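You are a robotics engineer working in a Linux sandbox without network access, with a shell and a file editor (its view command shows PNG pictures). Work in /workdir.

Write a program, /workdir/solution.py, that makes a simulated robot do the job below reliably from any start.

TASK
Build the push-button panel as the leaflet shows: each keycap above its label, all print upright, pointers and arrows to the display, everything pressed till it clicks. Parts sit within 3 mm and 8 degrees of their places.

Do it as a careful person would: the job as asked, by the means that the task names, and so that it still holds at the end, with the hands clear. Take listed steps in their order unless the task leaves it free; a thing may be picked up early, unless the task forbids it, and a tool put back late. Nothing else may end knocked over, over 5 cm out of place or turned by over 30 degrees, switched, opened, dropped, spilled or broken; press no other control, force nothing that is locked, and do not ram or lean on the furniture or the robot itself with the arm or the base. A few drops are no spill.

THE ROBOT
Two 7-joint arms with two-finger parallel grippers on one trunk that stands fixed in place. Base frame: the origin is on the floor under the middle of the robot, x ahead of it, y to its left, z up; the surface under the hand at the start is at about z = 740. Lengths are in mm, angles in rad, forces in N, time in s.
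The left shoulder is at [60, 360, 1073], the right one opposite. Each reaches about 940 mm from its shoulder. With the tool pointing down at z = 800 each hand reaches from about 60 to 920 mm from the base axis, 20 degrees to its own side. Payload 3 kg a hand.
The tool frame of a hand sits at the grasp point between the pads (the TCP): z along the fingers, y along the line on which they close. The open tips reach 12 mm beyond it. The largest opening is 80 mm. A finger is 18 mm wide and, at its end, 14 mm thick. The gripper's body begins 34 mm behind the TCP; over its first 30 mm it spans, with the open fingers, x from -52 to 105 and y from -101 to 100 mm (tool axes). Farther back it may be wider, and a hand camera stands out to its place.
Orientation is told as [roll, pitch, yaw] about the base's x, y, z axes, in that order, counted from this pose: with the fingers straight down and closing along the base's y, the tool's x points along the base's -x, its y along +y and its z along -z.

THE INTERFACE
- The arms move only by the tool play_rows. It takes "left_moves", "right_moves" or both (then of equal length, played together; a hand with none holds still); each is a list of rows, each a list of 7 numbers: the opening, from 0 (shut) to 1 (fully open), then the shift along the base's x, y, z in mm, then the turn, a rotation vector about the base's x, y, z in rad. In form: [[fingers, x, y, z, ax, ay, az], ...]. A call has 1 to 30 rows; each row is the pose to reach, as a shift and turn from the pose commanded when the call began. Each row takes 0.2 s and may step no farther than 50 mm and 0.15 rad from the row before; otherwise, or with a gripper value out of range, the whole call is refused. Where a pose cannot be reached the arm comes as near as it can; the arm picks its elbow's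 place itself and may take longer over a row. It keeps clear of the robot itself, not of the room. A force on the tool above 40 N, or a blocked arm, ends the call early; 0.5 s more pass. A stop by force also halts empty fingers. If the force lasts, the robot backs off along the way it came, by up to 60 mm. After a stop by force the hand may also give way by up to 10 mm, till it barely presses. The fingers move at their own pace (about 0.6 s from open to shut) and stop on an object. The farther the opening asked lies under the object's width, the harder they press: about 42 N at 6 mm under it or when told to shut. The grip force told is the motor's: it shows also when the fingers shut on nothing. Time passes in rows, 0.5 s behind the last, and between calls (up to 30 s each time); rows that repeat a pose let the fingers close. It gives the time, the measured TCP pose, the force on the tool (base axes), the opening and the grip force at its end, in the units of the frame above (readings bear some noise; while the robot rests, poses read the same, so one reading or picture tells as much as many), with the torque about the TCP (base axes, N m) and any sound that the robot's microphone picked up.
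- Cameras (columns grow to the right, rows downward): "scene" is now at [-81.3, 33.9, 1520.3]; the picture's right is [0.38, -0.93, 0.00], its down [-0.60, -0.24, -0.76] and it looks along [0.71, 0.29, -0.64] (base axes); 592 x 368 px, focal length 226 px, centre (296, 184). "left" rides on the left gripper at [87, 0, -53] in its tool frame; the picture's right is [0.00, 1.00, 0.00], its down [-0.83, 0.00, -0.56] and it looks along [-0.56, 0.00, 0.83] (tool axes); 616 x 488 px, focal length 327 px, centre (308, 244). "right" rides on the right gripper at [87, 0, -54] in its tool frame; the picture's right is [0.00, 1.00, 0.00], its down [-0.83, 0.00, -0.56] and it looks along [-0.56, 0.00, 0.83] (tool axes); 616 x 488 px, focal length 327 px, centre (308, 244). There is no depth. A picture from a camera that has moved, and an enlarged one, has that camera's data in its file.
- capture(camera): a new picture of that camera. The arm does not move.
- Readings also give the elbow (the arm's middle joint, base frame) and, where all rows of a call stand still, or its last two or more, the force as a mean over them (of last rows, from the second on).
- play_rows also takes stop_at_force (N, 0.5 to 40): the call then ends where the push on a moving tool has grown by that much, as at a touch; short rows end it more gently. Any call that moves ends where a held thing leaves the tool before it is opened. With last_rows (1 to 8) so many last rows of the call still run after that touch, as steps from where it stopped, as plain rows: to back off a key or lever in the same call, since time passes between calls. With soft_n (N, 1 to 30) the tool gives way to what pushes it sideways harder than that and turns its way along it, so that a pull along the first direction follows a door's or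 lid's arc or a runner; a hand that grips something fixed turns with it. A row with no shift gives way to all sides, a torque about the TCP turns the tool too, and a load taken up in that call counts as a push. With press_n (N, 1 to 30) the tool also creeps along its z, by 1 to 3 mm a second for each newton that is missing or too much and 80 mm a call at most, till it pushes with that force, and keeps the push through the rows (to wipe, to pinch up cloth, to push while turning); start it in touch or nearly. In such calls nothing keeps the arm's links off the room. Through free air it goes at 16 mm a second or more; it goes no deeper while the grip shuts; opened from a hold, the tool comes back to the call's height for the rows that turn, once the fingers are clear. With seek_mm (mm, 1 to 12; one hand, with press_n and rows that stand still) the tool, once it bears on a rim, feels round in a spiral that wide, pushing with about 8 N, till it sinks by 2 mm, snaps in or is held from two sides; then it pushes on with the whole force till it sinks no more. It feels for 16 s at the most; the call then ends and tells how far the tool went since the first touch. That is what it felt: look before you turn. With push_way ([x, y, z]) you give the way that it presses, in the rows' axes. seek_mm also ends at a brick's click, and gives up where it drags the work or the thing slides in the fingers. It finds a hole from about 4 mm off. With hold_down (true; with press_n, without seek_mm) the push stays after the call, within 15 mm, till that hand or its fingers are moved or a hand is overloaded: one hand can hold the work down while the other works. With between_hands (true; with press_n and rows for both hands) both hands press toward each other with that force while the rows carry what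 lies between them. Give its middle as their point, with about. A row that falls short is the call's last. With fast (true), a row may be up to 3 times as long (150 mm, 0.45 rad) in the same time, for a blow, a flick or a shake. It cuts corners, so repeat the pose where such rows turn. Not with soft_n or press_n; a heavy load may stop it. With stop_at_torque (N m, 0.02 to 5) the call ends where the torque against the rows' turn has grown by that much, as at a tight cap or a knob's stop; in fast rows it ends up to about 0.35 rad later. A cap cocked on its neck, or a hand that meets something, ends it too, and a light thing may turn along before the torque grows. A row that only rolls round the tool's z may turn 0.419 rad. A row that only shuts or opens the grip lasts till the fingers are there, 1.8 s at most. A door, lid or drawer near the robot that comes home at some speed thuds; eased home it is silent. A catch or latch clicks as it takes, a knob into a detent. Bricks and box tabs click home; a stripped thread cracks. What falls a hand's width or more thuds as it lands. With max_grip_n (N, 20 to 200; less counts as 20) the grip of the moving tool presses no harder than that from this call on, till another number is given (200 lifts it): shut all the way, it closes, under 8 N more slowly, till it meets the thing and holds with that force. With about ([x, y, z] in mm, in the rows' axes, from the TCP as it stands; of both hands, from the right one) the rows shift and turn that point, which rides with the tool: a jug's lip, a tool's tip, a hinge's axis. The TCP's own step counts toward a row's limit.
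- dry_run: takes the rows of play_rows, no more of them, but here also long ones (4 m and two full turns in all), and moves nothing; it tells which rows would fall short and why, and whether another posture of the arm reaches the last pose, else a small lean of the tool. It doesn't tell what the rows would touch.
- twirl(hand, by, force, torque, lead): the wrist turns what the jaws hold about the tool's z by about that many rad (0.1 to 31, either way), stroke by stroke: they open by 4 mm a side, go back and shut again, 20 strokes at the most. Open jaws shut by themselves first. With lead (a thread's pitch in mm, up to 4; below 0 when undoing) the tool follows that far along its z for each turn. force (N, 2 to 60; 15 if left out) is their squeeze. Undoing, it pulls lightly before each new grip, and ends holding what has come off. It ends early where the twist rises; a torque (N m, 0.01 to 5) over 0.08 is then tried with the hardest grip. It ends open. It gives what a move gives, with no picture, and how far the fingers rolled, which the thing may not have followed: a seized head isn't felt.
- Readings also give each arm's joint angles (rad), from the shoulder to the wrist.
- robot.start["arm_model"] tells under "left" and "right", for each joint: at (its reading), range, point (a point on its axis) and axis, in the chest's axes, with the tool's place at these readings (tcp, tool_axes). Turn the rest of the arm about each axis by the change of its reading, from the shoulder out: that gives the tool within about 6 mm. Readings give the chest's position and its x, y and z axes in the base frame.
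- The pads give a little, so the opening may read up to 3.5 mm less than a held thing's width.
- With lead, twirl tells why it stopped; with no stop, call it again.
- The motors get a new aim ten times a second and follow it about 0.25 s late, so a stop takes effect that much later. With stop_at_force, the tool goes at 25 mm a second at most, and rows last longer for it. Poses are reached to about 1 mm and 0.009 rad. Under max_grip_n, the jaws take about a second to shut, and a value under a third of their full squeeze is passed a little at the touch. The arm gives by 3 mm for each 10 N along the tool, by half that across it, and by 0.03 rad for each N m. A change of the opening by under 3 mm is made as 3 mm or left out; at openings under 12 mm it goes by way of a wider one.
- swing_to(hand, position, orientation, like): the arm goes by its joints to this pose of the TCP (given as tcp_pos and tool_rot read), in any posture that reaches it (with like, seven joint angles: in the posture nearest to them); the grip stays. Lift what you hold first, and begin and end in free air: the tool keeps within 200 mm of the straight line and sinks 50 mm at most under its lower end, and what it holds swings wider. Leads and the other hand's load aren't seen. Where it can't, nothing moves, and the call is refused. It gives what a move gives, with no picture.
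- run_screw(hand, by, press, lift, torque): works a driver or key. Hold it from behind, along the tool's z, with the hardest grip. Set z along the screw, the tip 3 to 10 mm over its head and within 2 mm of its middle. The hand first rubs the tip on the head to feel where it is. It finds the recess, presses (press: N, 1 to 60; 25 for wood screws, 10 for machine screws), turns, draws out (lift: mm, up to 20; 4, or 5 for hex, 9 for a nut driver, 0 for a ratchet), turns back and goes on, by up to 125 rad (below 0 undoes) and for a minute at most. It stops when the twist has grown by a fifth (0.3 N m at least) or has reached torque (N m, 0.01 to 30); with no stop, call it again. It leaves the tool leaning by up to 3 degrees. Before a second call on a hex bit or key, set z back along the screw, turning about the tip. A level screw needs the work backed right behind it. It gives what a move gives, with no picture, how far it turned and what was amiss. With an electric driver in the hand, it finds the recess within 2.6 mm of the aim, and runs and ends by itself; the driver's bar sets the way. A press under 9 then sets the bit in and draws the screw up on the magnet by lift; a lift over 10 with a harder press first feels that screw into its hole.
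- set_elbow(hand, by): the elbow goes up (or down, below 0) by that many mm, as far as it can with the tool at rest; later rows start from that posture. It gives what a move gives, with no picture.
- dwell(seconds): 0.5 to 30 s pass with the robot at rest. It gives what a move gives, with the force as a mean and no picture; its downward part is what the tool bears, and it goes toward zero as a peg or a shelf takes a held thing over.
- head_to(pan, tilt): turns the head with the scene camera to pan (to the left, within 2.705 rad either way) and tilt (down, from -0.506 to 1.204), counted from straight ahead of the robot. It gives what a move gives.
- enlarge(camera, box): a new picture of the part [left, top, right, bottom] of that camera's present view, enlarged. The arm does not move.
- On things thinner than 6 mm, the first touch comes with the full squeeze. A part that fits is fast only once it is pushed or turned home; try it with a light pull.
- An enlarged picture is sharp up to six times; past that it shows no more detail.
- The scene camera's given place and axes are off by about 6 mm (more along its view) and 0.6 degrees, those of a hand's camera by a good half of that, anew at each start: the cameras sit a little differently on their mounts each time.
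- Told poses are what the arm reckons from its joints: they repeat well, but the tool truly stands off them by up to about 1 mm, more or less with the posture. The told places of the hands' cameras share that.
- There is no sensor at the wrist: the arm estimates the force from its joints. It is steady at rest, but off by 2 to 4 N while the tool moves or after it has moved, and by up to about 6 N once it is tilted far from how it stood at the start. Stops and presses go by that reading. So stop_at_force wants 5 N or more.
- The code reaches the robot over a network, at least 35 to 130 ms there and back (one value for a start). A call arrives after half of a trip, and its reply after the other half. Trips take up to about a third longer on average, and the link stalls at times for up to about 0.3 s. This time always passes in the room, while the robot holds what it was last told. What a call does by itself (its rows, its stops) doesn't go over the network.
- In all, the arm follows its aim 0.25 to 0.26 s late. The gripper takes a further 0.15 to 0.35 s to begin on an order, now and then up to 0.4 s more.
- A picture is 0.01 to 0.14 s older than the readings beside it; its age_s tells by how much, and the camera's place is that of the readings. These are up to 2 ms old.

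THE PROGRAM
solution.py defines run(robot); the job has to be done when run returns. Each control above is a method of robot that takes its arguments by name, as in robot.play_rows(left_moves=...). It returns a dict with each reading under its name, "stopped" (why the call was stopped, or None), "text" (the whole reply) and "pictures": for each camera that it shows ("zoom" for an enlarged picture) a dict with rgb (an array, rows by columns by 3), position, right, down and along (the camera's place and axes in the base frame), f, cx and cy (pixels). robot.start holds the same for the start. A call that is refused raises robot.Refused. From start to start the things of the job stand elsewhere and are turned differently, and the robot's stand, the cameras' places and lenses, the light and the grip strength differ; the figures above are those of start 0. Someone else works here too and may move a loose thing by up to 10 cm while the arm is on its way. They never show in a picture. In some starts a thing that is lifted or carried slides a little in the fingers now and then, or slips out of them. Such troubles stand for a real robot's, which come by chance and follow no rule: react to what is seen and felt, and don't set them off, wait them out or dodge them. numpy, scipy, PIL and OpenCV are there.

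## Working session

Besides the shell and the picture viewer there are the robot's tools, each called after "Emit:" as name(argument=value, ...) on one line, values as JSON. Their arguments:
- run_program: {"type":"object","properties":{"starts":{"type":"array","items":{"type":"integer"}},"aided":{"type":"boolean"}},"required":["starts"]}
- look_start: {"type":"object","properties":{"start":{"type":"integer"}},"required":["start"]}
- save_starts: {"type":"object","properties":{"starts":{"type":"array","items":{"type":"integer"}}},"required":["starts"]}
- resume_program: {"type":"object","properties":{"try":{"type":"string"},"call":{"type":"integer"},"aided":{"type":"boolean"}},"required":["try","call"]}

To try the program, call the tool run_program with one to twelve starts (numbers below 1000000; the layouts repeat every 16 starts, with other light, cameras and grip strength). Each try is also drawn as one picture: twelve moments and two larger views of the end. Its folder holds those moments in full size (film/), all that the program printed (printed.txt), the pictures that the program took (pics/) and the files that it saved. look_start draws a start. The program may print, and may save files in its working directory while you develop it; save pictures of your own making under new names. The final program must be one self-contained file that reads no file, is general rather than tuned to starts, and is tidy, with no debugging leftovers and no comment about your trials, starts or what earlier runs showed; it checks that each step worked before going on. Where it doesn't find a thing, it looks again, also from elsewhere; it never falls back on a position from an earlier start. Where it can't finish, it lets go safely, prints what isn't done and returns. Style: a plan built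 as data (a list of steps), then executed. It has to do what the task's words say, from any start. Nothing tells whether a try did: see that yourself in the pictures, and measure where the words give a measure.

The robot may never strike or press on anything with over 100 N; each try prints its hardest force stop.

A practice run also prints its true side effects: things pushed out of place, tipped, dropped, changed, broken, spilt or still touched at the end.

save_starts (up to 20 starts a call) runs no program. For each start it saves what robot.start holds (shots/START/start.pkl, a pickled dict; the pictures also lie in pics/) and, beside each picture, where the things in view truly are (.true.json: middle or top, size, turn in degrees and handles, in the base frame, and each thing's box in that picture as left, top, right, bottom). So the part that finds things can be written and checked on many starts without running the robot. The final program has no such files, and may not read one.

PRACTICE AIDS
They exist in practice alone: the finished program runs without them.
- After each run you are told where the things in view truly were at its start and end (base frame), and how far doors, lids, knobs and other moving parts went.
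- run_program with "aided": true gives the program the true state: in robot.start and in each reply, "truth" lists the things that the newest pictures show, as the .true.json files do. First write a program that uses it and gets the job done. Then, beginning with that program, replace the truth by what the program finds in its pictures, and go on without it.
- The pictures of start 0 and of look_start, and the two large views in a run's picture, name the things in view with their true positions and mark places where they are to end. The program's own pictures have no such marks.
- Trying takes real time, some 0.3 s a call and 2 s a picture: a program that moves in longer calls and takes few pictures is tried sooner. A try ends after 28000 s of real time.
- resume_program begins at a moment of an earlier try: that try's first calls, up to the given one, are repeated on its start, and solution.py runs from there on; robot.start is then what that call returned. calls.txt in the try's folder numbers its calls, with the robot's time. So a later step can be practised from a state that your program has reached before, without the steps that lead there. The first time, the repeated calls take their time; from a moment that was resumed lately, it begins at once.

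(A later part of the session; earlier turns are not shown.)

```bash
cd /workdir/dev; cat src/a_head.py src/b_geometry.py src/c_shapes.py src/d_vision.py
```

```text
"""Builds the push-button panel as its leaflet shows.

The robot sets both hand cameras by the panel's print, reads the labels and surveys the table. make_plan then lists the
steps, and Job carries them out: it takes a part, sees how it sits in the fingers, presses it home and checks it.

Lengths are in mm, angles in rad, forces in N. The frame of the panel and of each part has x toward the top of
its print, y to the left and z up; a part's origin is the middle of its underside.
"""
import base64
import itertools
from contextlib import suppress
from dataclasses import dataclass, replace

import cv2
import numpy as np
from numpy import pi
from numpy.linalg import inv, norm
from scipy.optimize import least_squares, linear_sum_assignment
from scipy.spatial.transform import Rotation


# ---------------------------------------------------------------- geometry

def unit(v):
    return v / np.maximum(norm(v, axis=-1, keepdims=True), 1e-9)


def wrap(angle):
    return (angle + pi) % (2 * pi) - pi


def frame(position=(0, 0, 0), yaw=0.0, pitch=0.0, roll=0.0):
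    """A pose as a 4 x 4 matrix."""
    pose = np.eye(4)
    pose[:3, :3] = Rotation.from_euler("xyz", [roll, pitch, yaw]).as_matrix()
    pose[:3, 3] = position
    return pose


def apply(pose, points):
    return np.asarray(points, float) @ pose[:3, :3].T + pose[:3, 3]


def moved(pose, shift=(0, 0, 0), turn=(0, 0, 0)):
    """The pose shifted and turned about its own origin, both in the outer axes."""
    result = pose.copy()
    result[:3, :3] = Rotation.from_rotvec(np.array(turn, float)).as_matrix() @ pose[:3, :3]
    result[:3, 3] += shift
    return result


def between(start, end):
    """The shift and turn that take one pose to another."""
    return end[:3, 3] - start[:3, 3], Rotation.from_matrix(end[:3, :3] @ start[:3, :3].T).as_rotvec()


def heading(pose):
    return np.arctan2(pose[1, 0], pose[0, 0])


def grid(*axes):
    return np.stack(np.meshgrid(*axes, indexing="ij"), -1)


# ---------------------------------------------------------------- what things look like

# Outlines of the printed words: loops of (column, row) bytes that fill a 255 x 255 box.
#GLYPHS#

UP = np.array([0.0, 0.0, 1.0])


def word(text, height, width, at=(0, 0)):
    """The loops of a printed word."""
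    loops = [np.frombuffer(base64.b64decode(loop), np.uint8).reshape(-1, 2) for loop in GLYPHS[text].split()]
    return [(0.5 - loop[:, ::-1] / 255) * (height, width) + at for loop in loops]


def oblong(half_x, half_y, corner=0.0, at=(0, 0)):
    """A counter-clockwise loop round a rectangle with rounded corners; at the most that is a circle."""
    steps = np.linspace(0, pi / 2, 2 + int(corner)) if corner else np.zeros(1)
    arcs = [np.array(sign) * (half_x - corner, half_y - corner)
            + corner * np.c_[np.cos(steps + k * pi / 2), np.sin(steps + k * pi / 2)]
            for k, sign in enumerate([(1, 1), (-1, 1), (-1, -1), (1, -1)])]
    return np.concatenate(arcs) + at


def trace(loop, z, step):
    """Evenly spaced points on a loop at height z, and the loop's directions there."""
    sides = np.roll(loop, -1, 0) - loop
    ends = np.cumsum(norm(sides, axis=1))
    count = max(4, int(ends[-1] / step))
    along = (np.arange(count) + 0.5) * ends[-1] / count
    k = np.searchsorted(ends, along)
    ways = unit(sides[k])
    points = loop[k] + sides[k] - ways * (ends[k] - along)[:, None]
    return np.c_[points, np.full(count, z)], np.c_[ways, np.zeros(count)]


def edge_rows(points, ways, outward, radius, spread=0.707):
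    """Edges as rounded ridges: axis point, direction, outward direction, radius, cosine of half the open arc."""
    ones = np.ones((len(points), 1))
    return np.c_[points, ways * ones, outward * ones, radius * ones, spread * ones]


def rims(loop, height, radius, step, sign=1):
    """The upper and lower edge of a body with that ground plan, or with sign -1 of a hole."""
    rows = []
    for z, way in ((height - radius, UP), (radius, -UP)):
        points, ways = trace(loop, z, step)
        outward = sign * np.cross(ways, UP)
        rows.append(edge_rows(points - radius * outward, ways, unit(outward + way), radius))
    return np.concatenate(rows)


def block(half_x, half_y, height, corner, radius):
    """The edges of a block with rounded corners and rims, or of a disc."""
    step = (half_x + half_y) / 22
    rows = [rims(oblong(half_x, half_y, corner), height, radius, step)]
    z = np.arange(radius + step / 2, height - radius, step)
    for sign in itertools.product((1, -1), repeat=2):
        axis = np.c_[np.outer(z * 0 + 1, np.array(sign) * (half_x - corner, half_y - corner)), z]
        rows.append(edge_rows(axis, UP, unit(np.array([*sign, 0.0])), corner))
    return np.concatenate(rows)


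def coil(radius, wire, height, turns):
    """The edges of a wire spring with flat ends."""
    along = np.linspace(0, turns, 12 * turns + 1)
    z = np.interp(along, [0.75, turns - 0.75], [wire, height - wire])
    knots = np.c_[radius * np.cos(2 * pi * along), radius * np.sin(2 * pi * along), z]
    steps = np.diff(knots, axis=0)
    return np.concatenate([edge_rows(knots[:-1] + t * steps, unit(steps), UP, wire, -2) for t in (0.3, 0.7)])


class Shape:
    """A thing's edges and print.

    size is (x, y, z); corner rounds the ground plan; the body repeats folds times a turn. ink holds the loops of
    the print, with the ink on their left; the print stands relief above the top, within the oblong face.
    """

    def __init__(self, size, corner, edges, folds=2, hole=None, ink=(), dark=False, face=None, relief=0.4):
        self.size, self.corner, self.edges, self.folds = np.array(size, float), corner, edges, folds
        self.hole, self.ink, self.dark, self.print_height = hole, ink, dark, size[2] + relief
        self.radius = norm(self.size[:2] / 2 - corner) + corner
        self.middle = np.array([0, 0, size[2] / 2])
        self.round = 2 * corner == size[0]
        if hole:
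            self.edges = np.r_[edges, rims(oblong(*hole), size[2], 0, self.radius / 16, -1)]
        self.marks = self.mark_ways = np.zeros((0, 3))
        if ink:
            step = sum(cv2.arcLength(np.float32(loop), True) for loop in ink) / (900 if size[2] == 0 else 160)
            traces = [trace(loop[::-1] if dark else loop, self.print_height, step) for loop in ink]
            self.marks, self.mark_ways = map(np.concatenate, zip(*traces))
        if face:
            self.paint(oblong(*face))

    def paint(self, area):
        """Notes points that cover an area of the top, and how light the print makes each."""
        cell = np.sqrt(cv2.contourArea(np.float32(area)) / 2500) / 4
        half = int(np.abs(area).max() / cell) + 4
        layers = np.zeros((3, 2 * half + 1, 2 * half + 1), np.uint8)
        for layer, loops in zip(layers, (self.ink, [area], [oblong(*np.add(self.hole, 3))] if self.hole else [])):
            cv2.fillPoly(layer, [np.int32((loop[:, ::-1] / cell + half) * 16) for loop in loops], 1, shift=4)
        rows, columns = np.nonzero((layers[1] > layers[2])[::4, ::4])
        shade = cv2.GaussianBlur(np.float32(layers[0]), (0, 0), 1.5)[rows * 4, columns * 4]
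        x, y = (rows * 4 - half) * cell, (columns * 4 - half) * cell
        self.face = np.c_[x, y, np.full(len(x), self.print_height)]
        self.shadows = np.linalg.qr(np.array([x ** i * y ** j for i in range(4) for j in range(4 - i)]).T)[0]
        self.shade = self.pattern(-shade if self.dark else shade)

    def pattern(self, light):
        """The light on the face's points without its soft shadows, at unit length."""
        return unit(light - light @ self.shadows @ self.shadows.T)

    def facing(self, eye):
        """How squarely the top faces the eye, from -1 to 1."""
        return unit(eye - 2 * self.middle)[2]

    def outline(self, eye, printed=True):
        """The edges seen from eye: points, directions, how exact each is, and whether its left must be lighter."""
        axis, ways, outward, radius, spread = np.split(self.edges, [3, 6, 9, 10], axis=1)
        side = unit(np.cross(ways, eye - axis))
        across = (side * outward).sum(1, keepdims=True)
        rim = (np.abs(across) > spread)[:, 0]
        ridge = ((np.cross(side, ways) * outward).sum(1) > 0.8) & (spread[:, 0] > 0) & (radius[:, 0] < 1.6)
        wire = spread[:, 0] < 0
        near = np.sign(across) * side * radius
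        points = np.r_[(axis + near)[rim], (axis - near)[wire], (axis + outward * radius)[ridge]]
        ways = np.r_[ways[rim], ways[wire], ways[ridge]]
        trust = np.r_[np.ones(rim.sum() + wire.sum()), 1 / (1 + 4 * radius[ridge, 0])]
        if self.hole:
            inside = (np.abs(points[:, :2]) < np.add(self.hole, 0.1)).all(1) & (points[:, 2] < 0.1)
            at_top = points + (eye - points) * self.size[2] / eye[2]
            keep = ~inside | (np.abs(at_top[:, :2]) < self.hole).all(1)
            points, ways, trust = points[keep], ways[keep], trust[keep]
        count = len(self.marks) if printed and self.facing(eye) > 0.15 else 0
        return (np.r_[points, self.marks[:count]], np.r_[ways, self.mark_ways[:count]], np.r_[trust, np.ones(count)],
                np.arange(len(points) + count) >= len(points))


def ring_marks():
    """The ticks and the arrow of a dial ring."""
    tick = oblong(TICK[0], TICK[1], at=(TICK[2], 0))
    turned = [tick @ frame(yaw=k * TICK[3])[:2, :2].T for k in range(-5, 6) if k]
    return turned + [np.array([(ARROW[0], 0), (ARROW[1], -ARROW[2]), (ARROW[1], ARROW[2])])]


TICK = (1.84, 0.55, 18.92, np.radians(27))
ARROW = (15.17, 21.63, 2.76)
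CAP_PRINTS = {"0": (11.54, 7.71), "1": (11.55, 7.84), "2": (11.53, 7.95), "3": (11.53, 8.1), "4": (11.55, 9.01),
              "5": (11.55, 8.2), "6": (11.54, 7.85), "7": (11.55, 7.9), "8": (11.55, 8.05), "9": (11.54, 7.86),
              "STOP": (4.8, 17.25), "START": (3.88, 17.13)}
CAP_EDGES = block(9.5, 11.5, 12, 1.3, 1.3)
SHAPES = {text: Shape((19, 23, 12), 1.3, CAP_EDGES, ink=word(text, *size), dark=text.isdigit(), face=(7.5, 9.5))
          for text, size in CAP_PRINTS.items()}
RING = Shape((46, 46, 8), 23, block(23, 23, 8, 23, 0), 4, (6.85, 6.85), ring_marks(), face=(22, 22, 22))
SHAPES.update({
    "display": Shape((26, 60, 11), 0.7, block(13, 30, 11, 0.7, 0.7), ink=word("12:00", 12.5, 43.04), face=(9, 25)),
    "bezel": Shape((40, 74, 13), 4, block(20, 37, 13, 4, 0), hole=(13.6, 30.6)),
    "blue ring": RING,
    "orange ring": RING,
    "knob": Shape((30, 30, 18), 15, block(15, 15, 18, 15, 1.2), 60, ink=[oblong(5.78, 1.32, at=(7.79, 0))],
                  face=(11.5, 11.5, 11.5), relief=0.6),
    "spring": Shape((13, 13, 12), 6.5, coil(6.05, 0.45, 12, 5), 1),
    "OPEN": Shape((28, 50, 17), 1.3, block(14, 25, 17, 1.3, 1.3), ink=word("OPEN", 8.25, 31.7), dark=True,
                  face=(8, 20)),
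})


# The panel: its origin is the middle of the plate's top. A fitting is (x, y, half x, half y, height).
PLATE_HEIGHT = 20.0
KEY_STEMS = [(x, y) for x in (56, 21, -14, -49) for y in (-25, -61, -97)]
DIALS = {"TIME": (1, 91), "POWER": (1, 31)}
HEADER, PEG = (52, 61), (-57, 61)
LABEL_BELOW_STEM, LABEL_BELOW_DIAL = 14.7, 28.4
LABELS = {text: (7.2, 7.2 * width / height) for text, (height, width) in CAP_PRINTS.items()}
LABELS.update({"STOP": (6.6, 24.6), "START": (5.43, 24.6), "TIME": (7.2, 24.5), "POWER": (7.29, 37.6)})
FITTINGS = ([(*at, 6, 7, 2) for at in KEY_STEMS] + [(*at, 2.5, 3.5, 8) for at in KEY_STEMS]
            + [(*at, 6.5, 6.5, 8) for at in DIALS.values()] + [(*at, 2, 3, 17) for at in DIALS.values()]
            + [(*HEADER, 3, 20, 5), (*PEG, 4.5, 4.5, 5)] + [(PEG[0], PEG[1] + y, 11, 4, 9) for y in (-18, 18)])
SLABS = [(0, 0, 79.5, 124.5, 0), (0, 0, 92.5, 124.5, -6.5), (0, 0, 80, 138, -6.5), (0, 0, 93, 151.5, -15)]


def bare_panel():
    """The panel as the upper edges of its slabs and fittings."""
    loops = [trace(oblong(a, b, at=(x, y)), z, 6 if a > 20 else 4) for x, y, a, b, z in SLABS + FITTINGS]
    return Shape((185, 297, 0), 0, np.concatenate([edge_rows(points, ways, UP, 0, -2) for points, ways in loops]))


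def labelled_panel(labels):
    """The panel as its print; labels gives each word's place."""
    ink = [loop for text, at in labels.items() for loop in word(text, *LABELS[text], at=at)]
    return Shape((185, 297, 0), 0, np.zeros((0, 11)), ink=ink, dark=True)


# A leaflet stands on a wedge; its origin is the middle of its foot. Two of them stand about here, seen from the panel.
LEAFLET_WIDTH, LEAFLET_LENGTH, LEAFLET_LEAN, LEAFLET_RAISE = 420, 297, np.radians(30), 4
LEAFLET_PLACES = [(145, 0), (155, -730)]


def leaflet_foot():
    """The lower end of a leaflet: the edges of its sheet and of the frame printed on it."""
    slope = np.array([np.sin(LEAFLET_LEAN), 0, np.cos(LEAFLET_LEAN)])
    edges = []
    for inset in (0, 9.7):
        start, half = LEAFLET_RAISE * UP + inset * slope, np.array([0, LEAFLET_WIDTH / 2 - inset, 0])
        edges.append(edge_rows(start + np.outer(np.arange(-0.98, 1, 0.04), half), (0, 1, 0), UP, 0, -2))
        edges += [edge_rows(start + np.outer(np.arange(3, 100, 2.5), slope) + side, slope, UP, 0, -2)
                  for side in (half, -half)]
    return Shape((0, LEAFLET_WIDTH, 0), 0, np.concatenate(edges))


# ---------------------------------------------------------------- finding shapes in pictures

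class View:
    """A picture and the pose of its camera, whose axes are the picture's right, down and along."""

    def __init__(self, picture, pose):
        self.pose, self.eye, self.f = pose, pose[:3, 3], picture["f"]
        self.centre = np.array([picture["cx"], picture["cy"]]) - 0.5
        self.rgb = cv2.GaussianBlur(np.float32(picture["rgb"]), (0, 0), 0.7)
        self.masks = []

    def local(self, points):
        return (points - self.eye) @ self.pose[:3, :3]

    def pixels(self, points):
        local = self.local(points)
        return local[..., :2] / np.maximum(local[..., 2:], 1e-3) * self.f + self.centre

    def scale(self, point):
        """Pixels per mm at a point."""
        return self.f / max(self.local(point)[2], 1.0)

    def shows(self, points, border=2):
        """Which of the points lie in the picture and are not hidden."""
        pixels = self.pixels(points)
        inside = ((pixels > border) & (pixels < np.array(self.rgb.shape[1::-1]) - 1 - border)).all(-1)
        columns, rows = np.moveaxis(np.where(inside[..., None], np.rint(pixels), 0).astype(int), -1, 0)
        for mask, behind in self.masks:
            inside &= ~((mask[rows, columns] > 0) & behind(points))
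        return inside

    def hide(self, bodies, behind=lambda points: True):
        """Leaves out what lies behind these convex bodies, each given by its corners."""
        mask = np.zeros(self.rgb.shape[:2], np.uint8)
        for corners in bodies:
            if (self.local(corners)[:, 2] > 1).all():
                cv2.fillConvexPoly(mask, cv2.convexHull(np.int32(self.pixels(corners))), 1)
        self.masks.append((cv2.dilate(mask, np.ones((3, 3))), behind))

    def colours(self, pixels, blur=0.0):
        image = cv2.GaussianBlur(self.rgb, (0, 0), blur) if blur > 0.5 else self.rgb
        return cv2.remap(image, np.float32(pixels), None, cv2.INTER_LINEAR, borderMode=cv2.BORDER_REPLICATE)

    def onto(self, points, z):
        """Where the rays through points meet the level z."""
        return self.eye + (points - self.eye) * ((z - self.eye[2]) / (points[..., 2:] - self.eye[2]))


def edge_field(image, seen=True):
    """Edge directions as complex numbers of doubled angle: of length 1 on a clear edge, 0 on a plain surface."""
    gradient = (cv2.Sobel(image, cv2.CV_32F, 0, 1) + 1j * cv2.Sobel(image, cv2.CV_32F, 1, 0)) / 8
    tensor = (gradient ** 2).sum(2)
    strength = np.abs(tensor)
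    floor = 4 * np.median(strength) + 4
    ridge = np.sqrt(cv2.dilate(np.float32(strength), np.ones((3, 3))) * strength)
    tensor = tensor / (ridge + floor) * seen
    return cv2.GaussianBlur(np.float32(np.dstack([tensor.real, tensor.imag])), (0, 0), 0.6) @ np.complex64([1, 1j])


def edge_scores(view, shape, poses, reach, cell, printed=False):
    """How well the edges lie on the picture's: a square of level shifts, a cell apart, for each of the poses."""
    centre, span = apply(poses[0], shape.middle), int(reach / cell) + 1
    models = []
    for pose in poses:
        points, ways = shape.outline(apply(inv(pose), view.eye), printed)[:2]
        points, ahead = (view.onto(apply(pose, p), centre[2]) - centre for p in (points, points + 0.1 * ways))
        ways = unit(ahead - points)
        models.append((np.rint(points[:, :2] / cell).astype(int), np.complex64(-(ways[:, 0] - 1j * ways[:, 1]) ** 2)))
    half = max(np.abs(cells).max() for cells, _ in models) + span + 1
    steps = np.arange(-half, half + 1) * cell
    plane = centre + grid(steps, steps, [0])[:, :, 0]
    edges = edge_field(view.colours(view.pixels(plane), 0.4 * cell * view.scale(centre)), view.shows(plane))
    windows = np.lib.stride_tricks.sliding_window_view(edges, (2 * span + 1, 2 * span + 1))
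    return np.array([np.einsum("k,kij->ij", normals, windows[tuple((cells + half - span).T)]).real / len(cells)
                     for cells, normals in models])


def best_shifts(scores, poses, cell, count):
    """The poses with the highest scores, each at its best shift, as (score, pose) pairs."""
    found = []
    for k in np.argsort(-scores.max((1, 2)))[:count]:
        shift = np.array(np.unravel_index(scores[k].argmax(), scores[k].shape)) - len(scores[k]) // 2
        found.append((scores[k].max(), moved(poses[k], [*shift * cell, 0])))
    return found


def search(view, shape, poses, reach, cell=None, printed=False, count=1):
    """Slides each pose level by up to reach, to where most edges lie on the picture's; gives the best few."""
    cell = cell or max(shape.radius / 22, 0.8 / view.scale(poses[0][:3, 3]))
    return best_shifts(edge_scores(view, shape, poses, reach, cell, printed), poses, cell, count)


def match_edges(view, points, ways, sided, reach):
    """For each edge point: its normal in the picture, the pixels along it to the nearest clear edge, and if any."""
    pixels = view.pixels(points)
    along = unit(view.pixels(points + 0.1 * ways) - pixels)
    normals = along[:, ::-1] * (1, -1)
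    scale = view.scale(points.mean(0))
    limit, gap = max(reach * scale, 1.5), max(0.75, 0.09 * scale)
    offsets = np.arange(-int(2 * limit / gap) - 3, int(2 * limit / gap) + 4) * gap / 2
    line = pixels[:, None] + normals[:, None] * offsets[:, None]
    profile = sum(view.colours(line + k * gap * along[:, None]) for k in (-1.5, 0, 1.5)) / 3
    change = profile[:, 4:] - profile[:, :-4]
    slope = norm(change, axis=2) * (~sided[:, None] | (change.sum(2) > 0))
    before, here, after, offsets = slope[:, :-2], slope[:, 1:-1], slope[:, 2:], offsets[3:-3]
    peaks = np.where((here >= before) & (here > after), here, 0)
    best = (np.sqrt(peaks) * np.exp(-0.5 * (offsets / limit) ** 2)).argmax(1)
    before, here, after, peak = (a[np.arange(len(best)), best] for a in (before, here, after, peaks))
    exact = offsets[best] + gap / 4 * (after - before) / np.maximum(2 * here - before - after, 1e-6)
    return normals, exact, peak > 4.5


LEVEL = (9, 9, 1e-3, 1e-5, 1e-5, 1)
UPRIGHT = (9, 9, 2, 1e-5, 1e-5, 1)
LOOSE = (3, 3, 3, 0.05, 0.05, 0.1)
FREE = (9, 9, 9, 1, 1, 1)


def refine(views, shape, pose, slack=LEVEL, reaches=(1.5, 0.8, 0.4, 0.3)):
    """Fits a pose to the edges in the views. slack tells how far it may shift along and turn about the axes.

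    Gives the pose and the share of its edges that the pictures bear out.
    """
    start, share = pose, 0.0
    basis = np.diag(slack)
    for reach in reaches:
        rows, gaps, weights, total = [], [], [], 0.0
        for view in views:
            points, ways, trust, sided = shape.outline(apply(inv(pose), view.eye))
            points, ways = apply(pose, points), ways @ pose[:3, :3].T
            seen = view.shows(points)
            total += trust[seen].sum()
            if seen.sum() < 8:
                continue
            points, ways, trust = points[seen], ways[seen], trust[seen]
            normals, offsets, clear = match_edges(view, points, ways, sided[seen], reach)
            local = view.local(points)
            pull = np.c_[normals, -(normals * local[:, :2]).sum(1) / local[:, 2]] @ view.pose[:3, :3].T
            rows.append(np.c_[pull, np.cross(points - pose[:3, 3], pull)])
            gaps.append(offsets * local[:, 2] / view.f)
            weights.append(trust * clear)
        if not rows:
            return pose, 0.0
        rows, gaps, weights = np.concatenate(rows) @ basis, np.concatenate(gaps), np.concatenate(weights)
        grain = max(0.1, 0.3 / views[0].scale(pose[:3, 3]))
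        so_far, step = np.linalg.solve(basis, np.concatenate(between(start, pose))), np.zeros(6)
        for width in np.geomspace(reach, max(grain, reach / 4), 5):
            firm = weights / (1 + ((gaps - rows @ step) / width) ** 2) ** 2 / 0.5 ** 2
            step = np.linalg.solve(rows.T * firm @ rows + np.eye(6), rows.T * firm @ gaps - so_far)
        pose = moved(pose, *np.split(basis @ step, 2))
        share = weights[np.abs(gaps - rows @ step) < 2.5 * grain].sum() / total
    return pose, share


def print_match(view, shape, poses):
    """How well the picture shows the shape's print in each pose, from -1 to 1."""
    points = np.array([apply(pose, shape.face) for pose in poses])
    return shape.pattern(np.log(view.colours(view.pixels(points)).sum(2) + 30)) @ shape.shade


def print_misfit(view, shape, pose):
    """By how much the edges of the print miss the picture's, apart from a slight stretch and the spread of the ink."""
    points, ways = apply(pose, shape.marks), shape.mark_ways @ pose[:3, :3].T
    normals, offsets, _ = match_edges(view, points, ways, np.ones(len(points), bool), 0.4)
    x, y = shape.marks[:, :2].T[..., None]
    excuses = np.c_[normals, normals * x, normals * y, normals ** 2, normals.prod(1)]
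    rest = offsets - excuses @ np.linalg.lstsq(excuses, offsets, rcond=None)[0]
    return np.minimum(np.abs(rest) / view.scale(points[0]), 0.25).mean()
```

```bash
cd /workdir/dev; cat src/e_arm.py src/f_find.py
```

```text
# ---------------------------------------------------------------- the arms
# A hand's pose has its origin at the TCP, y along the closing line and z up the fingers; its camera is on the -x side.

TIP = 12.0          # how far the fingertips reach beyond the TCP
WRIST = (207, 88)   # the wrist's place behind the TCP and beside the tool's axis
STRETCH = 713.0     # the farthest that the wrist goes from the shoulder
TWIST = 2.72        # how far the last joint turns from its middle


class Mishap(Exception):
    """Something did not go as meant; the step is tried again from what can be seen."""


def finger_corners(opening, sign):
    """The corners of a finger's tip and of its knuckle."""
    tip = grid((-9, 9), (0, 14), (-TIP, 9)).reshape(-1, 3)
    knuckle = np.r_[grid((-10, 10), (5, 15), (9,)), grid((-12, 12), (11, 28), (27,)), grid((-12, 12), (11, 28), (36,))]
    return [(corners + (0, opening / 2, 0)) * (1, sign, 1) for corners in (tip, knuckle.reshape(-1, 3))]


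def camera_pose(picture):
    pose = frame(picture["position"])
    pose[:3, :3] = Rotation.from_matrix(np.c_[picture["right"], picture["down"], picture["along"]]).as_matrix()
    return pose


class Arm:
    """One arm. Its poses are in the world: the base frame, set right so that both arms agree on the panel."""

    def __init__(self, robot, side):
        self.robot, self.side, self.hand = robot, side, 1 if side == "left" else -1
        model = robot.start["arm_model"][side]
        self.shoulder = np.add(robot.start["chest position"], model["point"][0])
        self.twist_middle = np.mean(model["range"][6]) * np.sign(model["axis"][6][2])
        self.to_world = np.eye(4)
        self.load = self.hold = None    # the part in the fingers, and its pose in the hand's frame
        self.arrived, self.clicked = True, False
        self.offset = np.zeros(3)       # from the TCP's reading to its place by the camera's reading, which is finer
        self.sag = np.zeros(3)          # from the TCP's aim to that place
        self.read(robot.start)
        self.aim, self.opening = self.pose, 80.0
        self.told_mounts = [inv(self.reading) @ camera_pose(robot.start["pictures"][side])]
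        self.set_camera(np.eye(4))
        self.lens = {key: robot.start["pictures"][side][key] for key in ("f", "cx", "cy")}
        self.picture_size = np.array(robot.start["pictures"][side]["rgb"].shape[1::-1])

    def read(self, reply):
        """Takes this arm's readings from a reply of the robot."""
        roll, pitch, yaw = reply[self.side + "_tool_rot"]
        self.reading = frame(reply[self.side + "_tcp_pos"], yaw, pitch, roll)
        self.set_pose(self.to_world @ moved(self.reading, self.offset))
        self.force = np.array(reply[self.side + "_force"])
        self.width = reply[self.side + "_gripper_width"]
        self.joints = reply[self.side + "_joint angles"]
        self.clicked |= "snap" in reply["text"]

    @property
    def holding(self):
        return self.width > self.opening + 3

    @property
    def wound(self):
        """Whether the upper arm has rolled so far that a shoulder joint may come to its end."""
        return abs(self.joints[2]) > 1.2

    def set_pose(self, pose):
        self.pose = pose
        if self.load:
            self.load.pose = pose @ self.hold

    def set_camera(self, error):
        """error leads from the camera's told pose to its true one."""
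        first = self.told_mounts[0]
        self.error = error
        self.mount = moved(first, *np.mean([between(first, told) for told in self.told_mounts], 0)) @ error

    def set_world(self, to_world):
        self.to_world, self.pose, self.aim = to_world, to_world @ self.pose, to_world @ self.aim

    def bearing(self, pose):
        return np.arctan2(*(pose[:2, 3] - self.shoulder[:2])[::-1])

    def twist(self, pose):
        """How far the last joint stands from the middle of its range."""
        x, y, _ = apply(inv(pose), self.shoulder)
        return wrap(np.arctan2(y, -x) - self.twist_middle)

    def stretch(self, pose):
        """How far the wrist is from the shoulder at the least."""
        axis = apply(inv(pose), self.shoulder) - (0, 0, WRIST[0])
        return np.hypot(axis[2], norm(axis[:2]) - WRIST[1])

    def reaches(self, pose):
        return self.stretch(pose) < STRETCH and abs(self.twist(pose)) < TWIST

    def drawn_in(self, pose, margin=10):
        """The pose, moved level toward the shoulder till the arm reaches it."""
        while self.stretch(pose) > STRETCH - margin:
            pose = moved(pose, 5 * unit((self.shoulder - pose[:3, 3]) * (1, 1, 0)))
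        return pose

    def line(self, start, end, step=45.0):
        """Poses from start to end, turning the way that the wrist allows."""
        ends = []
        for pose in (start, end):
            roll, pitch, yaw = Rotation.from_matrix(pose[:3, :3]).as_euler("xyz")
            wound = self.bearing(pose) + self.twist_middle + self.twist(pose)
            ends.append(np.r_[pose[:3, 3], wound + wrap(yaw - wound), pitch, roll])
        change = ends[1] - ends[0]
        count = int(max(norm(change[:3]) / step, (abs(change[3]) + norm(change[4:])) / 0.14)) + 1
        return [frame(row[:3], *row[3:]) for row in np.linspace(*ends, count + 1)[1:]]

    def rows(self, poses):
        """The poses as the robot takes them: as shifts and turns from the present aim."""
        to_base, fingers = inv(self.to_world), np.clip(self.opening / 80, 0, 1)
        rows = [[fingers, *np.concatenate(between(to_base @ self.aim, to_base @ pose))] for pose in poses]
        return {self.side + "_moves": [[float(number) for number in row] for row in rows]}

    def play(self, poses, give=6.0, **options):
        """Goes through the poses; ends early where the robot stops, or stays more than give short of them."""
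        for first in range(0, len(poses), 20):
            batch = poses[first:first + 20]
            reply = self.robot.play_rows(**self.rows(batch), **options)
            self.read(reply)
            shift, turn = between(self.pose, batch[-1])
            self.arrived = not reply["stopped"] and norm(shift) < give and norm(turn) < give / 80
            self.aim = batch[-1] if self.arrived else self.to_world @ self.reading
            if self.load and not self.holding:
                raise Mishap(f"the {self.load.name} has slipped out")
            if not self.arrived:
                break
        return reply

    def unwind(self, position):
        """Swings the hand to a position, fingers down, and the arm into the posture that it had at the start."""
        with suppress(self.robot.Refused):
            self.read(self.robot.swing_to(hand=self.side, position=list(position), orientation=[0, 0, 0],
                                          like=self.robot.start[self.side + "_joint angles"]))
        self.aim = self.to_world @ self.reading

    def move(self, goal, step=45.0, **options):
        """Goes straight to goal, allowing for the standing error that the last pictures showed."""
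        self.play(self.line(self.aim, moved(goal, -self.sag), step), **options)

    def lower(self, goal, step=2.0):
        """Goes gently down to goal, or till the hand meets something."""
        self.move(goal, step, give=8, stop_at_force=6)

    def feel_in(self):
        """Feels round with a light push till the held part sinks."""
        self.play([self.aim] * 2, give=0, press_n=7, seek_mm=3)

    def ease(self):
        """Takes the push off the hand."""
        self.play([self.to_world @ self.reading], give=30)

    def rise(self, height):
        self.play(self.line(self.aim, self.drawn_in(moved(self.aim, height * UP), 0), 25), give=8)

    def push(self, force):
        """Pushes down harder bit by bit, yielding sideways, till it clicks or the push has that force; then eases."""
        inward = unit((self.shoulder - self.pose[:3, 3]) * (1, 1, 0))
        for _ in range(12):
            missing = force - self.force[2]
            if self.clicked or missing < 1.5:
                break
            depth = min(3.0, 0.4 * missing)
            self.play([moved(self.aim, 0.1 * self.force * (1, 1, 0) + depth * (0.15 * inward - UP))], give=30)
            if not self.arrived:
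                break
        self.ease()

    def open(self, width):
        self.opening = np.clip(width, 0, 80)
        self.play([self.aim], give=8)

    def look(self, point=None, radius=None):
        """A picture from the hand's camera; enlarged to radius round point, if that is given."""
        if point is None:
            picture = self.robot.capture(camera=self.side)["pictures"][self.side]
        else:
            local = apply(inv(self.pose @ self.mount), point)
            middle = local[:2] / local[2] * self.lens["f"] + (self.lens["cx"], self.lens["cy"])
            half = self.picture_size * np.clip(radius * self.lens["f"] / local[2] / self.picture_size[1], 1 / 12, 0.5)
            middle = np.clip(middle, half, self.picture_size - half)
            box = [int(round(edge)) for edge in (*(middle - half), *(middle + half))]
            picture = self.robot.enlarge(camera=self.side, box=box)["pictures"]["zoom"]
        self.told_mounts.append(inv(self.reading) @ camera_pose(picture))
        view = View(picture, self.to_world @ camera_pose(picture) @ self.error)
        self.set_pose(view.pose @ inv(self.mount))
        self.offset = between(self.reading, inv(self.to_world) @ self.pose)[0]
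        self.sag = (self.sag + between(self.aim, self.pose)[0]) / 2
        fingers = [apply(self.pose, corners) for sign in (1, -1) for corners in finger_corners(self.width - 1, sign)]
        view.hide(fingers, lambda points, to_hand=inv(self.pose): apply(to_hand, points)[..., 0] > -10)
        return view

    def viewpoint(self, point, distance, yaw=0.0, pitch=0.0, slant=0.4):
        """The hand's pose from which its camera sees point at that distance, slant off the fingers' line."""
        ray = np.array([np.sin(slant), 0, -np.cos(slant)])
        return frame(point, yaw, pitch) @ frame(-self.mount[:3, 3] - distance * ray)


# ---------------------------------------------------------------- finding the panel and the parts

BARE_PANEL, LEAFLET_FOOT = bare_panel(), leaflet_foot()
FAMILIES = [list(CAP_PRINTS), ["blue ring", "orange ring"], ["display"], ["bezel"], ["knob"], ["spring"], ["OPEN"]]
TWINS = {"6": "9", "9": "6", "0": "0"}  # what a digit nearly looks like upside down


@dataclass(eq=False)
class Part:
    """A part as last seen; sightings counts the close looks at it, pressed tells if fingertips have pressed it."""
    name: str
    pose: np.ndarray
    seated: bool = False
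    sightings: int = 0
    pressed: bool = False

    @property
    def shape(self):
        return SHAPES[self.name]

    @property
    def middle(self):
        return apply(self.pose, self.shape.middle)

    @property
    def foot(self):
        """The point under its middle at the level of its lowest corner."""
        return np.array([*self.middle[:2], self.corners()[:, 2].min()])

    @property
    def tilt(self):
        return np.arccos(np.clip(self.pose[2, 2], -1, 1))

    @property
    def topple(self):
        """Its tilt as if it were a cube: under 45 degrees it settles upright, over 135 upside down."""
        return np.arccos(np.clip(unit(self.pose[2, :3] / self.shape.size)[2], -1, 1))

    def corners(self, margin=0.0):
        """Points whose hull holds the part."""
        half, height = self.shape.size[:2] / 2 + margin, self.shape.size[2]
        loop = oblong(*half, self.shape.corner + margin)
        return apply(self.pose, np.concatenate([np.c_[loop, np.full(len(loop), z)] for z in (0, height + margin)]))


def find_panel(view, near, reach, turn, rise):
    """The panel's pose within reach, turn and rise of a guess, and how much of it the picture bears out."""
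    cell = 3.0 if reach > 60 else 2.0
    poses = [moved(near, UP * z, UP * yaw) for z in np.linspace(-rise, rise, 1 + 2 * int(rise / 4))
             for yaw in np.linspace(-turn, turn, 1 + 2 * int(turn / 0.02))]
    fits = [refine([view], BARE_PANEL, pose, (9, 9, 9, 0.02, 0.02, 1), reaches=(3, 2, 2, 1, 1))
            for _, pose in search(view, BARE_PANEL, poses, reach, cell, count=3)]
    return max(fits, key=lambda fit: fit[1])


def read_labels(view, panel):
    """Reads the label under each key stem; gives each word's stem, or None if the picture doesn't tell."""
    scores = np.zeros((len(CAP_PRINTS), len(KEY_STEMS)))
    for k, text in enumerate(CAP_PRINTS):
        label = Shape((9, 26, 0), 0, np.zeros((0, 11)), ink=word(text, *LABELS[text]), dark=True, face=(4.5, 13))
        for j, (x, y) in enumerate(KEY_STEMS):
            shifts = grid(np.arange(-1, 1.1, 0.5), np.arange(-1, 1.1, 0.5), [0]).reshape(-1, 3)
            poses = [panel @ frame(at) for at in shifts + (x - LABEL_BELOW_STEM, y, 0)]
            scores[k, j] = print_match(view, label, poses).max()
    words, stems = linear_sum_assignment(-scores)
    if scores[words, stems].min() < 0.6:
        return None
    return {text: KEY_STEMS[j] for text, j in zip(CAP_PRINTS, stems)}


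def fit_camera(sightings, panel):
    """The camera's error and the panel's pose that best explain (camera's told pose, panel as it saw it) pairs."""
    corners = grid((-60, 45), (-100, 100), [0]).reshape(-1, 3)
    doubt = np.array([5, 5, 5, 0.01, 0.01, 0.01, 20, 20, 0.5, 0.03])

    def unpack(x):
        x = x * doubt
        return moved(np.eye(4), x[:3], x[3:6]), frame(panel[:3, 3] + x[6:9], heading(panel) + x[9])

    def errors(x):
        error, trial_panel = unpack(x)
        result = [x]
        for told, seen in sightings:
            expected, observed = apply(inv(told @ error) @ trial_panel, corners), apply(seen, corners)
            result.append((expected[:, :2] / expected[:, 2:] * observed[:, 2:] - observed[:, :2]).ravel() / 0.3)
        return np.concatenate(result)

    fit = least_squares(errors, np.zeros(10), loss="soft_l1", f_scale=2)
    return *unpack(fit.x), 0.3 * np.sqrt(np.mean(fit.fun[10:] ** 2))


def find_leaflet(view, near):
    """The pose of a standing leaflet's foot near a guess, and how much of it the picture bears out."""
    poses = [near @ frame((0, y, 0), yaw) for y in (0, -80, 80) for yaw in np.arange(-0.12, 0.12, 0.008)]
    fits = [refine([view], LEAFLET_FOOT, pose, reaches=(4, 3, 2, 1, 1))
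            for _, pose in search(view, LEAFLET_FOOT, poses, 45, 2.0, count=8)]
    return max(fits, key=lambda fit: fit[1])


def sureness(view, shape, pose, share):
    """Above 0 where the picture bears out both the edges and the print of a fitted shape."""
    if not shape.ink:
        return share - 0.6
    return min(print_match(view, shape, [pose])[0] - 0.65, share - 0.5)


def locate(view, shape, guess, others):
    """The shape's pose near a guess or else near one of the other poses; None if the picture shows it nowhere."""
    fits = [refine([view], shape, guess, LOOSE)]
    if fits[0][1] < 0.88 or sureness(view, shape, *fits[0]) < 0:
        fits[0] = fits[0][0], fits[0][1] + 0.04
        fits += [refine([view], shape, rough, LOOSE) for _, rough in search(view, shape, others, 6, None, True, 5)]
    fits = [fit for fit in fits if sureness(view, shape, *fit) > 0]
    return max(fits, key=lambda fit: fit[1])[0] if fits else None


def identify(view, near, reach, families=FAMILIES):
    """The part that stands within reach of a point, or None."""
    found = []
    for names in families:
        shape = SHAPES[names[0]]
        yaws = np.arange(0, 2 * pi / shape.folds, 0.5 if shape.folds == 1 else 0.09)
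        scored = search(view, shape, [frame(near, yaw) for yaw in yaws], reach, count=5)
        score, rough = scored[0]
        if score < 0.2:
            continue
        guesses = [(score, names[0], pose) for score, pose in scored]
        if shape is RING:
            red, _, blue = np.median(view.colours(view.pixels(apply(rough, shape.face))[None])[0], axis=0)
            names = ["blue ring" if blue > red else "orange ring"]
        if shape.ink:
            turns = [rough @ frame(yaw=2 * pi * k / shape.folds) for k in range(shape.folds)]
            guesses = [(match, name, pose) for name in names
                       for match, pose in zip(print_match(view, SHAPES[name], turns), turns)]
        for _, name, pose in sorted(guesses, key=lambda guess: -guess[0])[:2 if shape.ink and len(names) == 1 else 5]:
            pose, share = refine([view], SHAPES[name], pose)
            sure = sureness(view, SHAPES[name], pose, share)
            found.append((sure + (sure > 0 and bool(shape.ink)), name, pose))
    sure, name, pose = max(found, key=lambda item: item[0], default=(0, None, None))
    if sure <= 0:
        return None
    if name in TWINS:
        readings = [Part(name, pose), Part(TWINS[name], pose @ frame(yaw=pi))]
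        return min(readings, key=lambda part: print_misfit(view, part.shape, refine([view], part.shape, part.pose)[0]))
    return Part(name, pose)


def find_fallen(views, shape, near, reach, ground):
    """The pose of a shape that lies anyhow near a point, by its body alone, and how much of it the views bear out.

    ground gives the height of the firm surface under points.
    """
    body, cell = Shape(shape.size, shape.corner, shape.edges), max(0.8, shape.radius / 12)
    turns = grid(np.arange(20) * pi / 20, np.arange(-6, 7) * pi / 12, np.arange(12) * pi / 12).reshape(-1, 3)
    poses = [frame(near, *turn) @ frame(-body.middle) for turn in turns]
    scores, guesses = [edge_scores(view, body, poses, reach, cell) for view in views], []
    for rise in np.arange(-18, 18, cell)[:, None] * UP:
        shifts = [np.rint((near - view.onto(near + rise, near[2]))[:2] / cell).astype(int) for view in views]
        together = sum(np.roll(score, shift, (1, 2)) for score, shift in zip(scores, shifts))
        guesses += [(score, moved(pose, rise)) for score, pose in best_shifts(together, poses, cell, 10)]
    fits = []
    for _, pose in sorted(guesses, key=lambda guess: -guess[0])[:40]:
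        pose, share = refine(views, body, pose, FREE, (3, 2, 1.5, 1, 0.6, 0.4))
        points = apply(pose, body.edges[:, :3])
        in_view = np.mean([view.shows(points) for view in views])
        fits.append((pose, share * min(1, in_view / 0.7) * (points[:, 2] > ground(points) - 4).all()))
    return max(fits, key=lambda fit: fit[1])


def right_way_up(views, shape, pose):
    """The pose or the same turned over: the one whose print the views show, or else hide."""
    sides = [pose, pose @ frame(2 * shape.middle, roll=pi)]
    if not shape.ink:
        return max(sides, key=lambda side: side[2, 2])
    for view, side in itertools.product(views, sides):
        if shape.facing(apply(inv(side), view.eye)) > 0.25:
            turns = [side @ frame(yaw=2 * pi * k / shape.folds) for k in range(shape.folds)]
            for k in np.argsort(-print_match(view, shape, turns))[:2]:
                if print_match(view, shape, [refine([view], shape, turns[k], LOOSE)[0]])[0] > 0.55:
                    return turns[k]
    return min(sides, key=lambda side: max(shape.facing(apply(inv(side), view.eye)) for view in views))


# The map of the table, in the panel's frame.
CELL = 1.5
MAP_X, MAP_Y = np.arange(-380, 330, CELL), np.arange(-640, 640, CELL)
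WORK_AREA = np.abs(grid(MAP_X, MAP_Y)[..., 1] - 35) <= 535


def new_spots(before, now, surface, area, radius):
    """The three points of an area where a view differs most from an earlier one, as (difference, point) pairs."""
    old, new = (np.log(view.colours(view.pixels(surface)) + 20) for view in (before, now))
    new -= np.median((new - old)[now.shows(surface)], axis=0)
    near = np.ones((3, 3))
    change = np.maximum(new - cv2.dilate(old, near), cv2.erode(old, near) - new).max(2).clip(0, 0.4)
    contrast = cv2.morphologyEx(new, cv2.MORPH_GRADIENT, np.ones((5, 5))).max(2)
    weight = cv2.GaussianBlur(np.minimum(change, contrast) * area, (0, 0), 0.7 * radius / CELL)
    for _ in range(3):
        row, column = np.unravel_index(weight.argmax(), weight.shape)
        if weight[row, column] > 0:
            yield weight[row, column], surface[row, column]
        cv2.circle(weight, (int(column), int(row)), int(1.5 * radius / CELL), 0, -1)


def rough_patches(view, plane):
    """Which cells of a level plane the view shows well, and which of them show an edge rather than plain table."""
    slope = np.hypot(*(norm(cv2.Sobel(view.rgb, cv2.CV_32F, *way), axis=2) for way in ((1, 0), (0, 1)))) / 8
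    seen = view.shows(plane) & (unit(view.eye - plane)[..., 2] > 0.64)
    slope = cv2.remap(slope, np.float32(view.pixels(plane)), None, cv2.INTER_LINEAR)
    rough = np.uint8((slope > 3.2 * np.percentile(slope[seen], 40) + 2) & seen) if seen.any() else np.uint8(seen)
    lines = cv2.morphologyEx(cv2.dilate(rough, np.ones((3, 3))), cv2.MORPH_OPEN, np.ones((91, 1)))
    return seen, cv2.morphologyEx(np.uint8(rough > lines), cv2.MORPH_CLOSE, np.ones((7, 7)))
```

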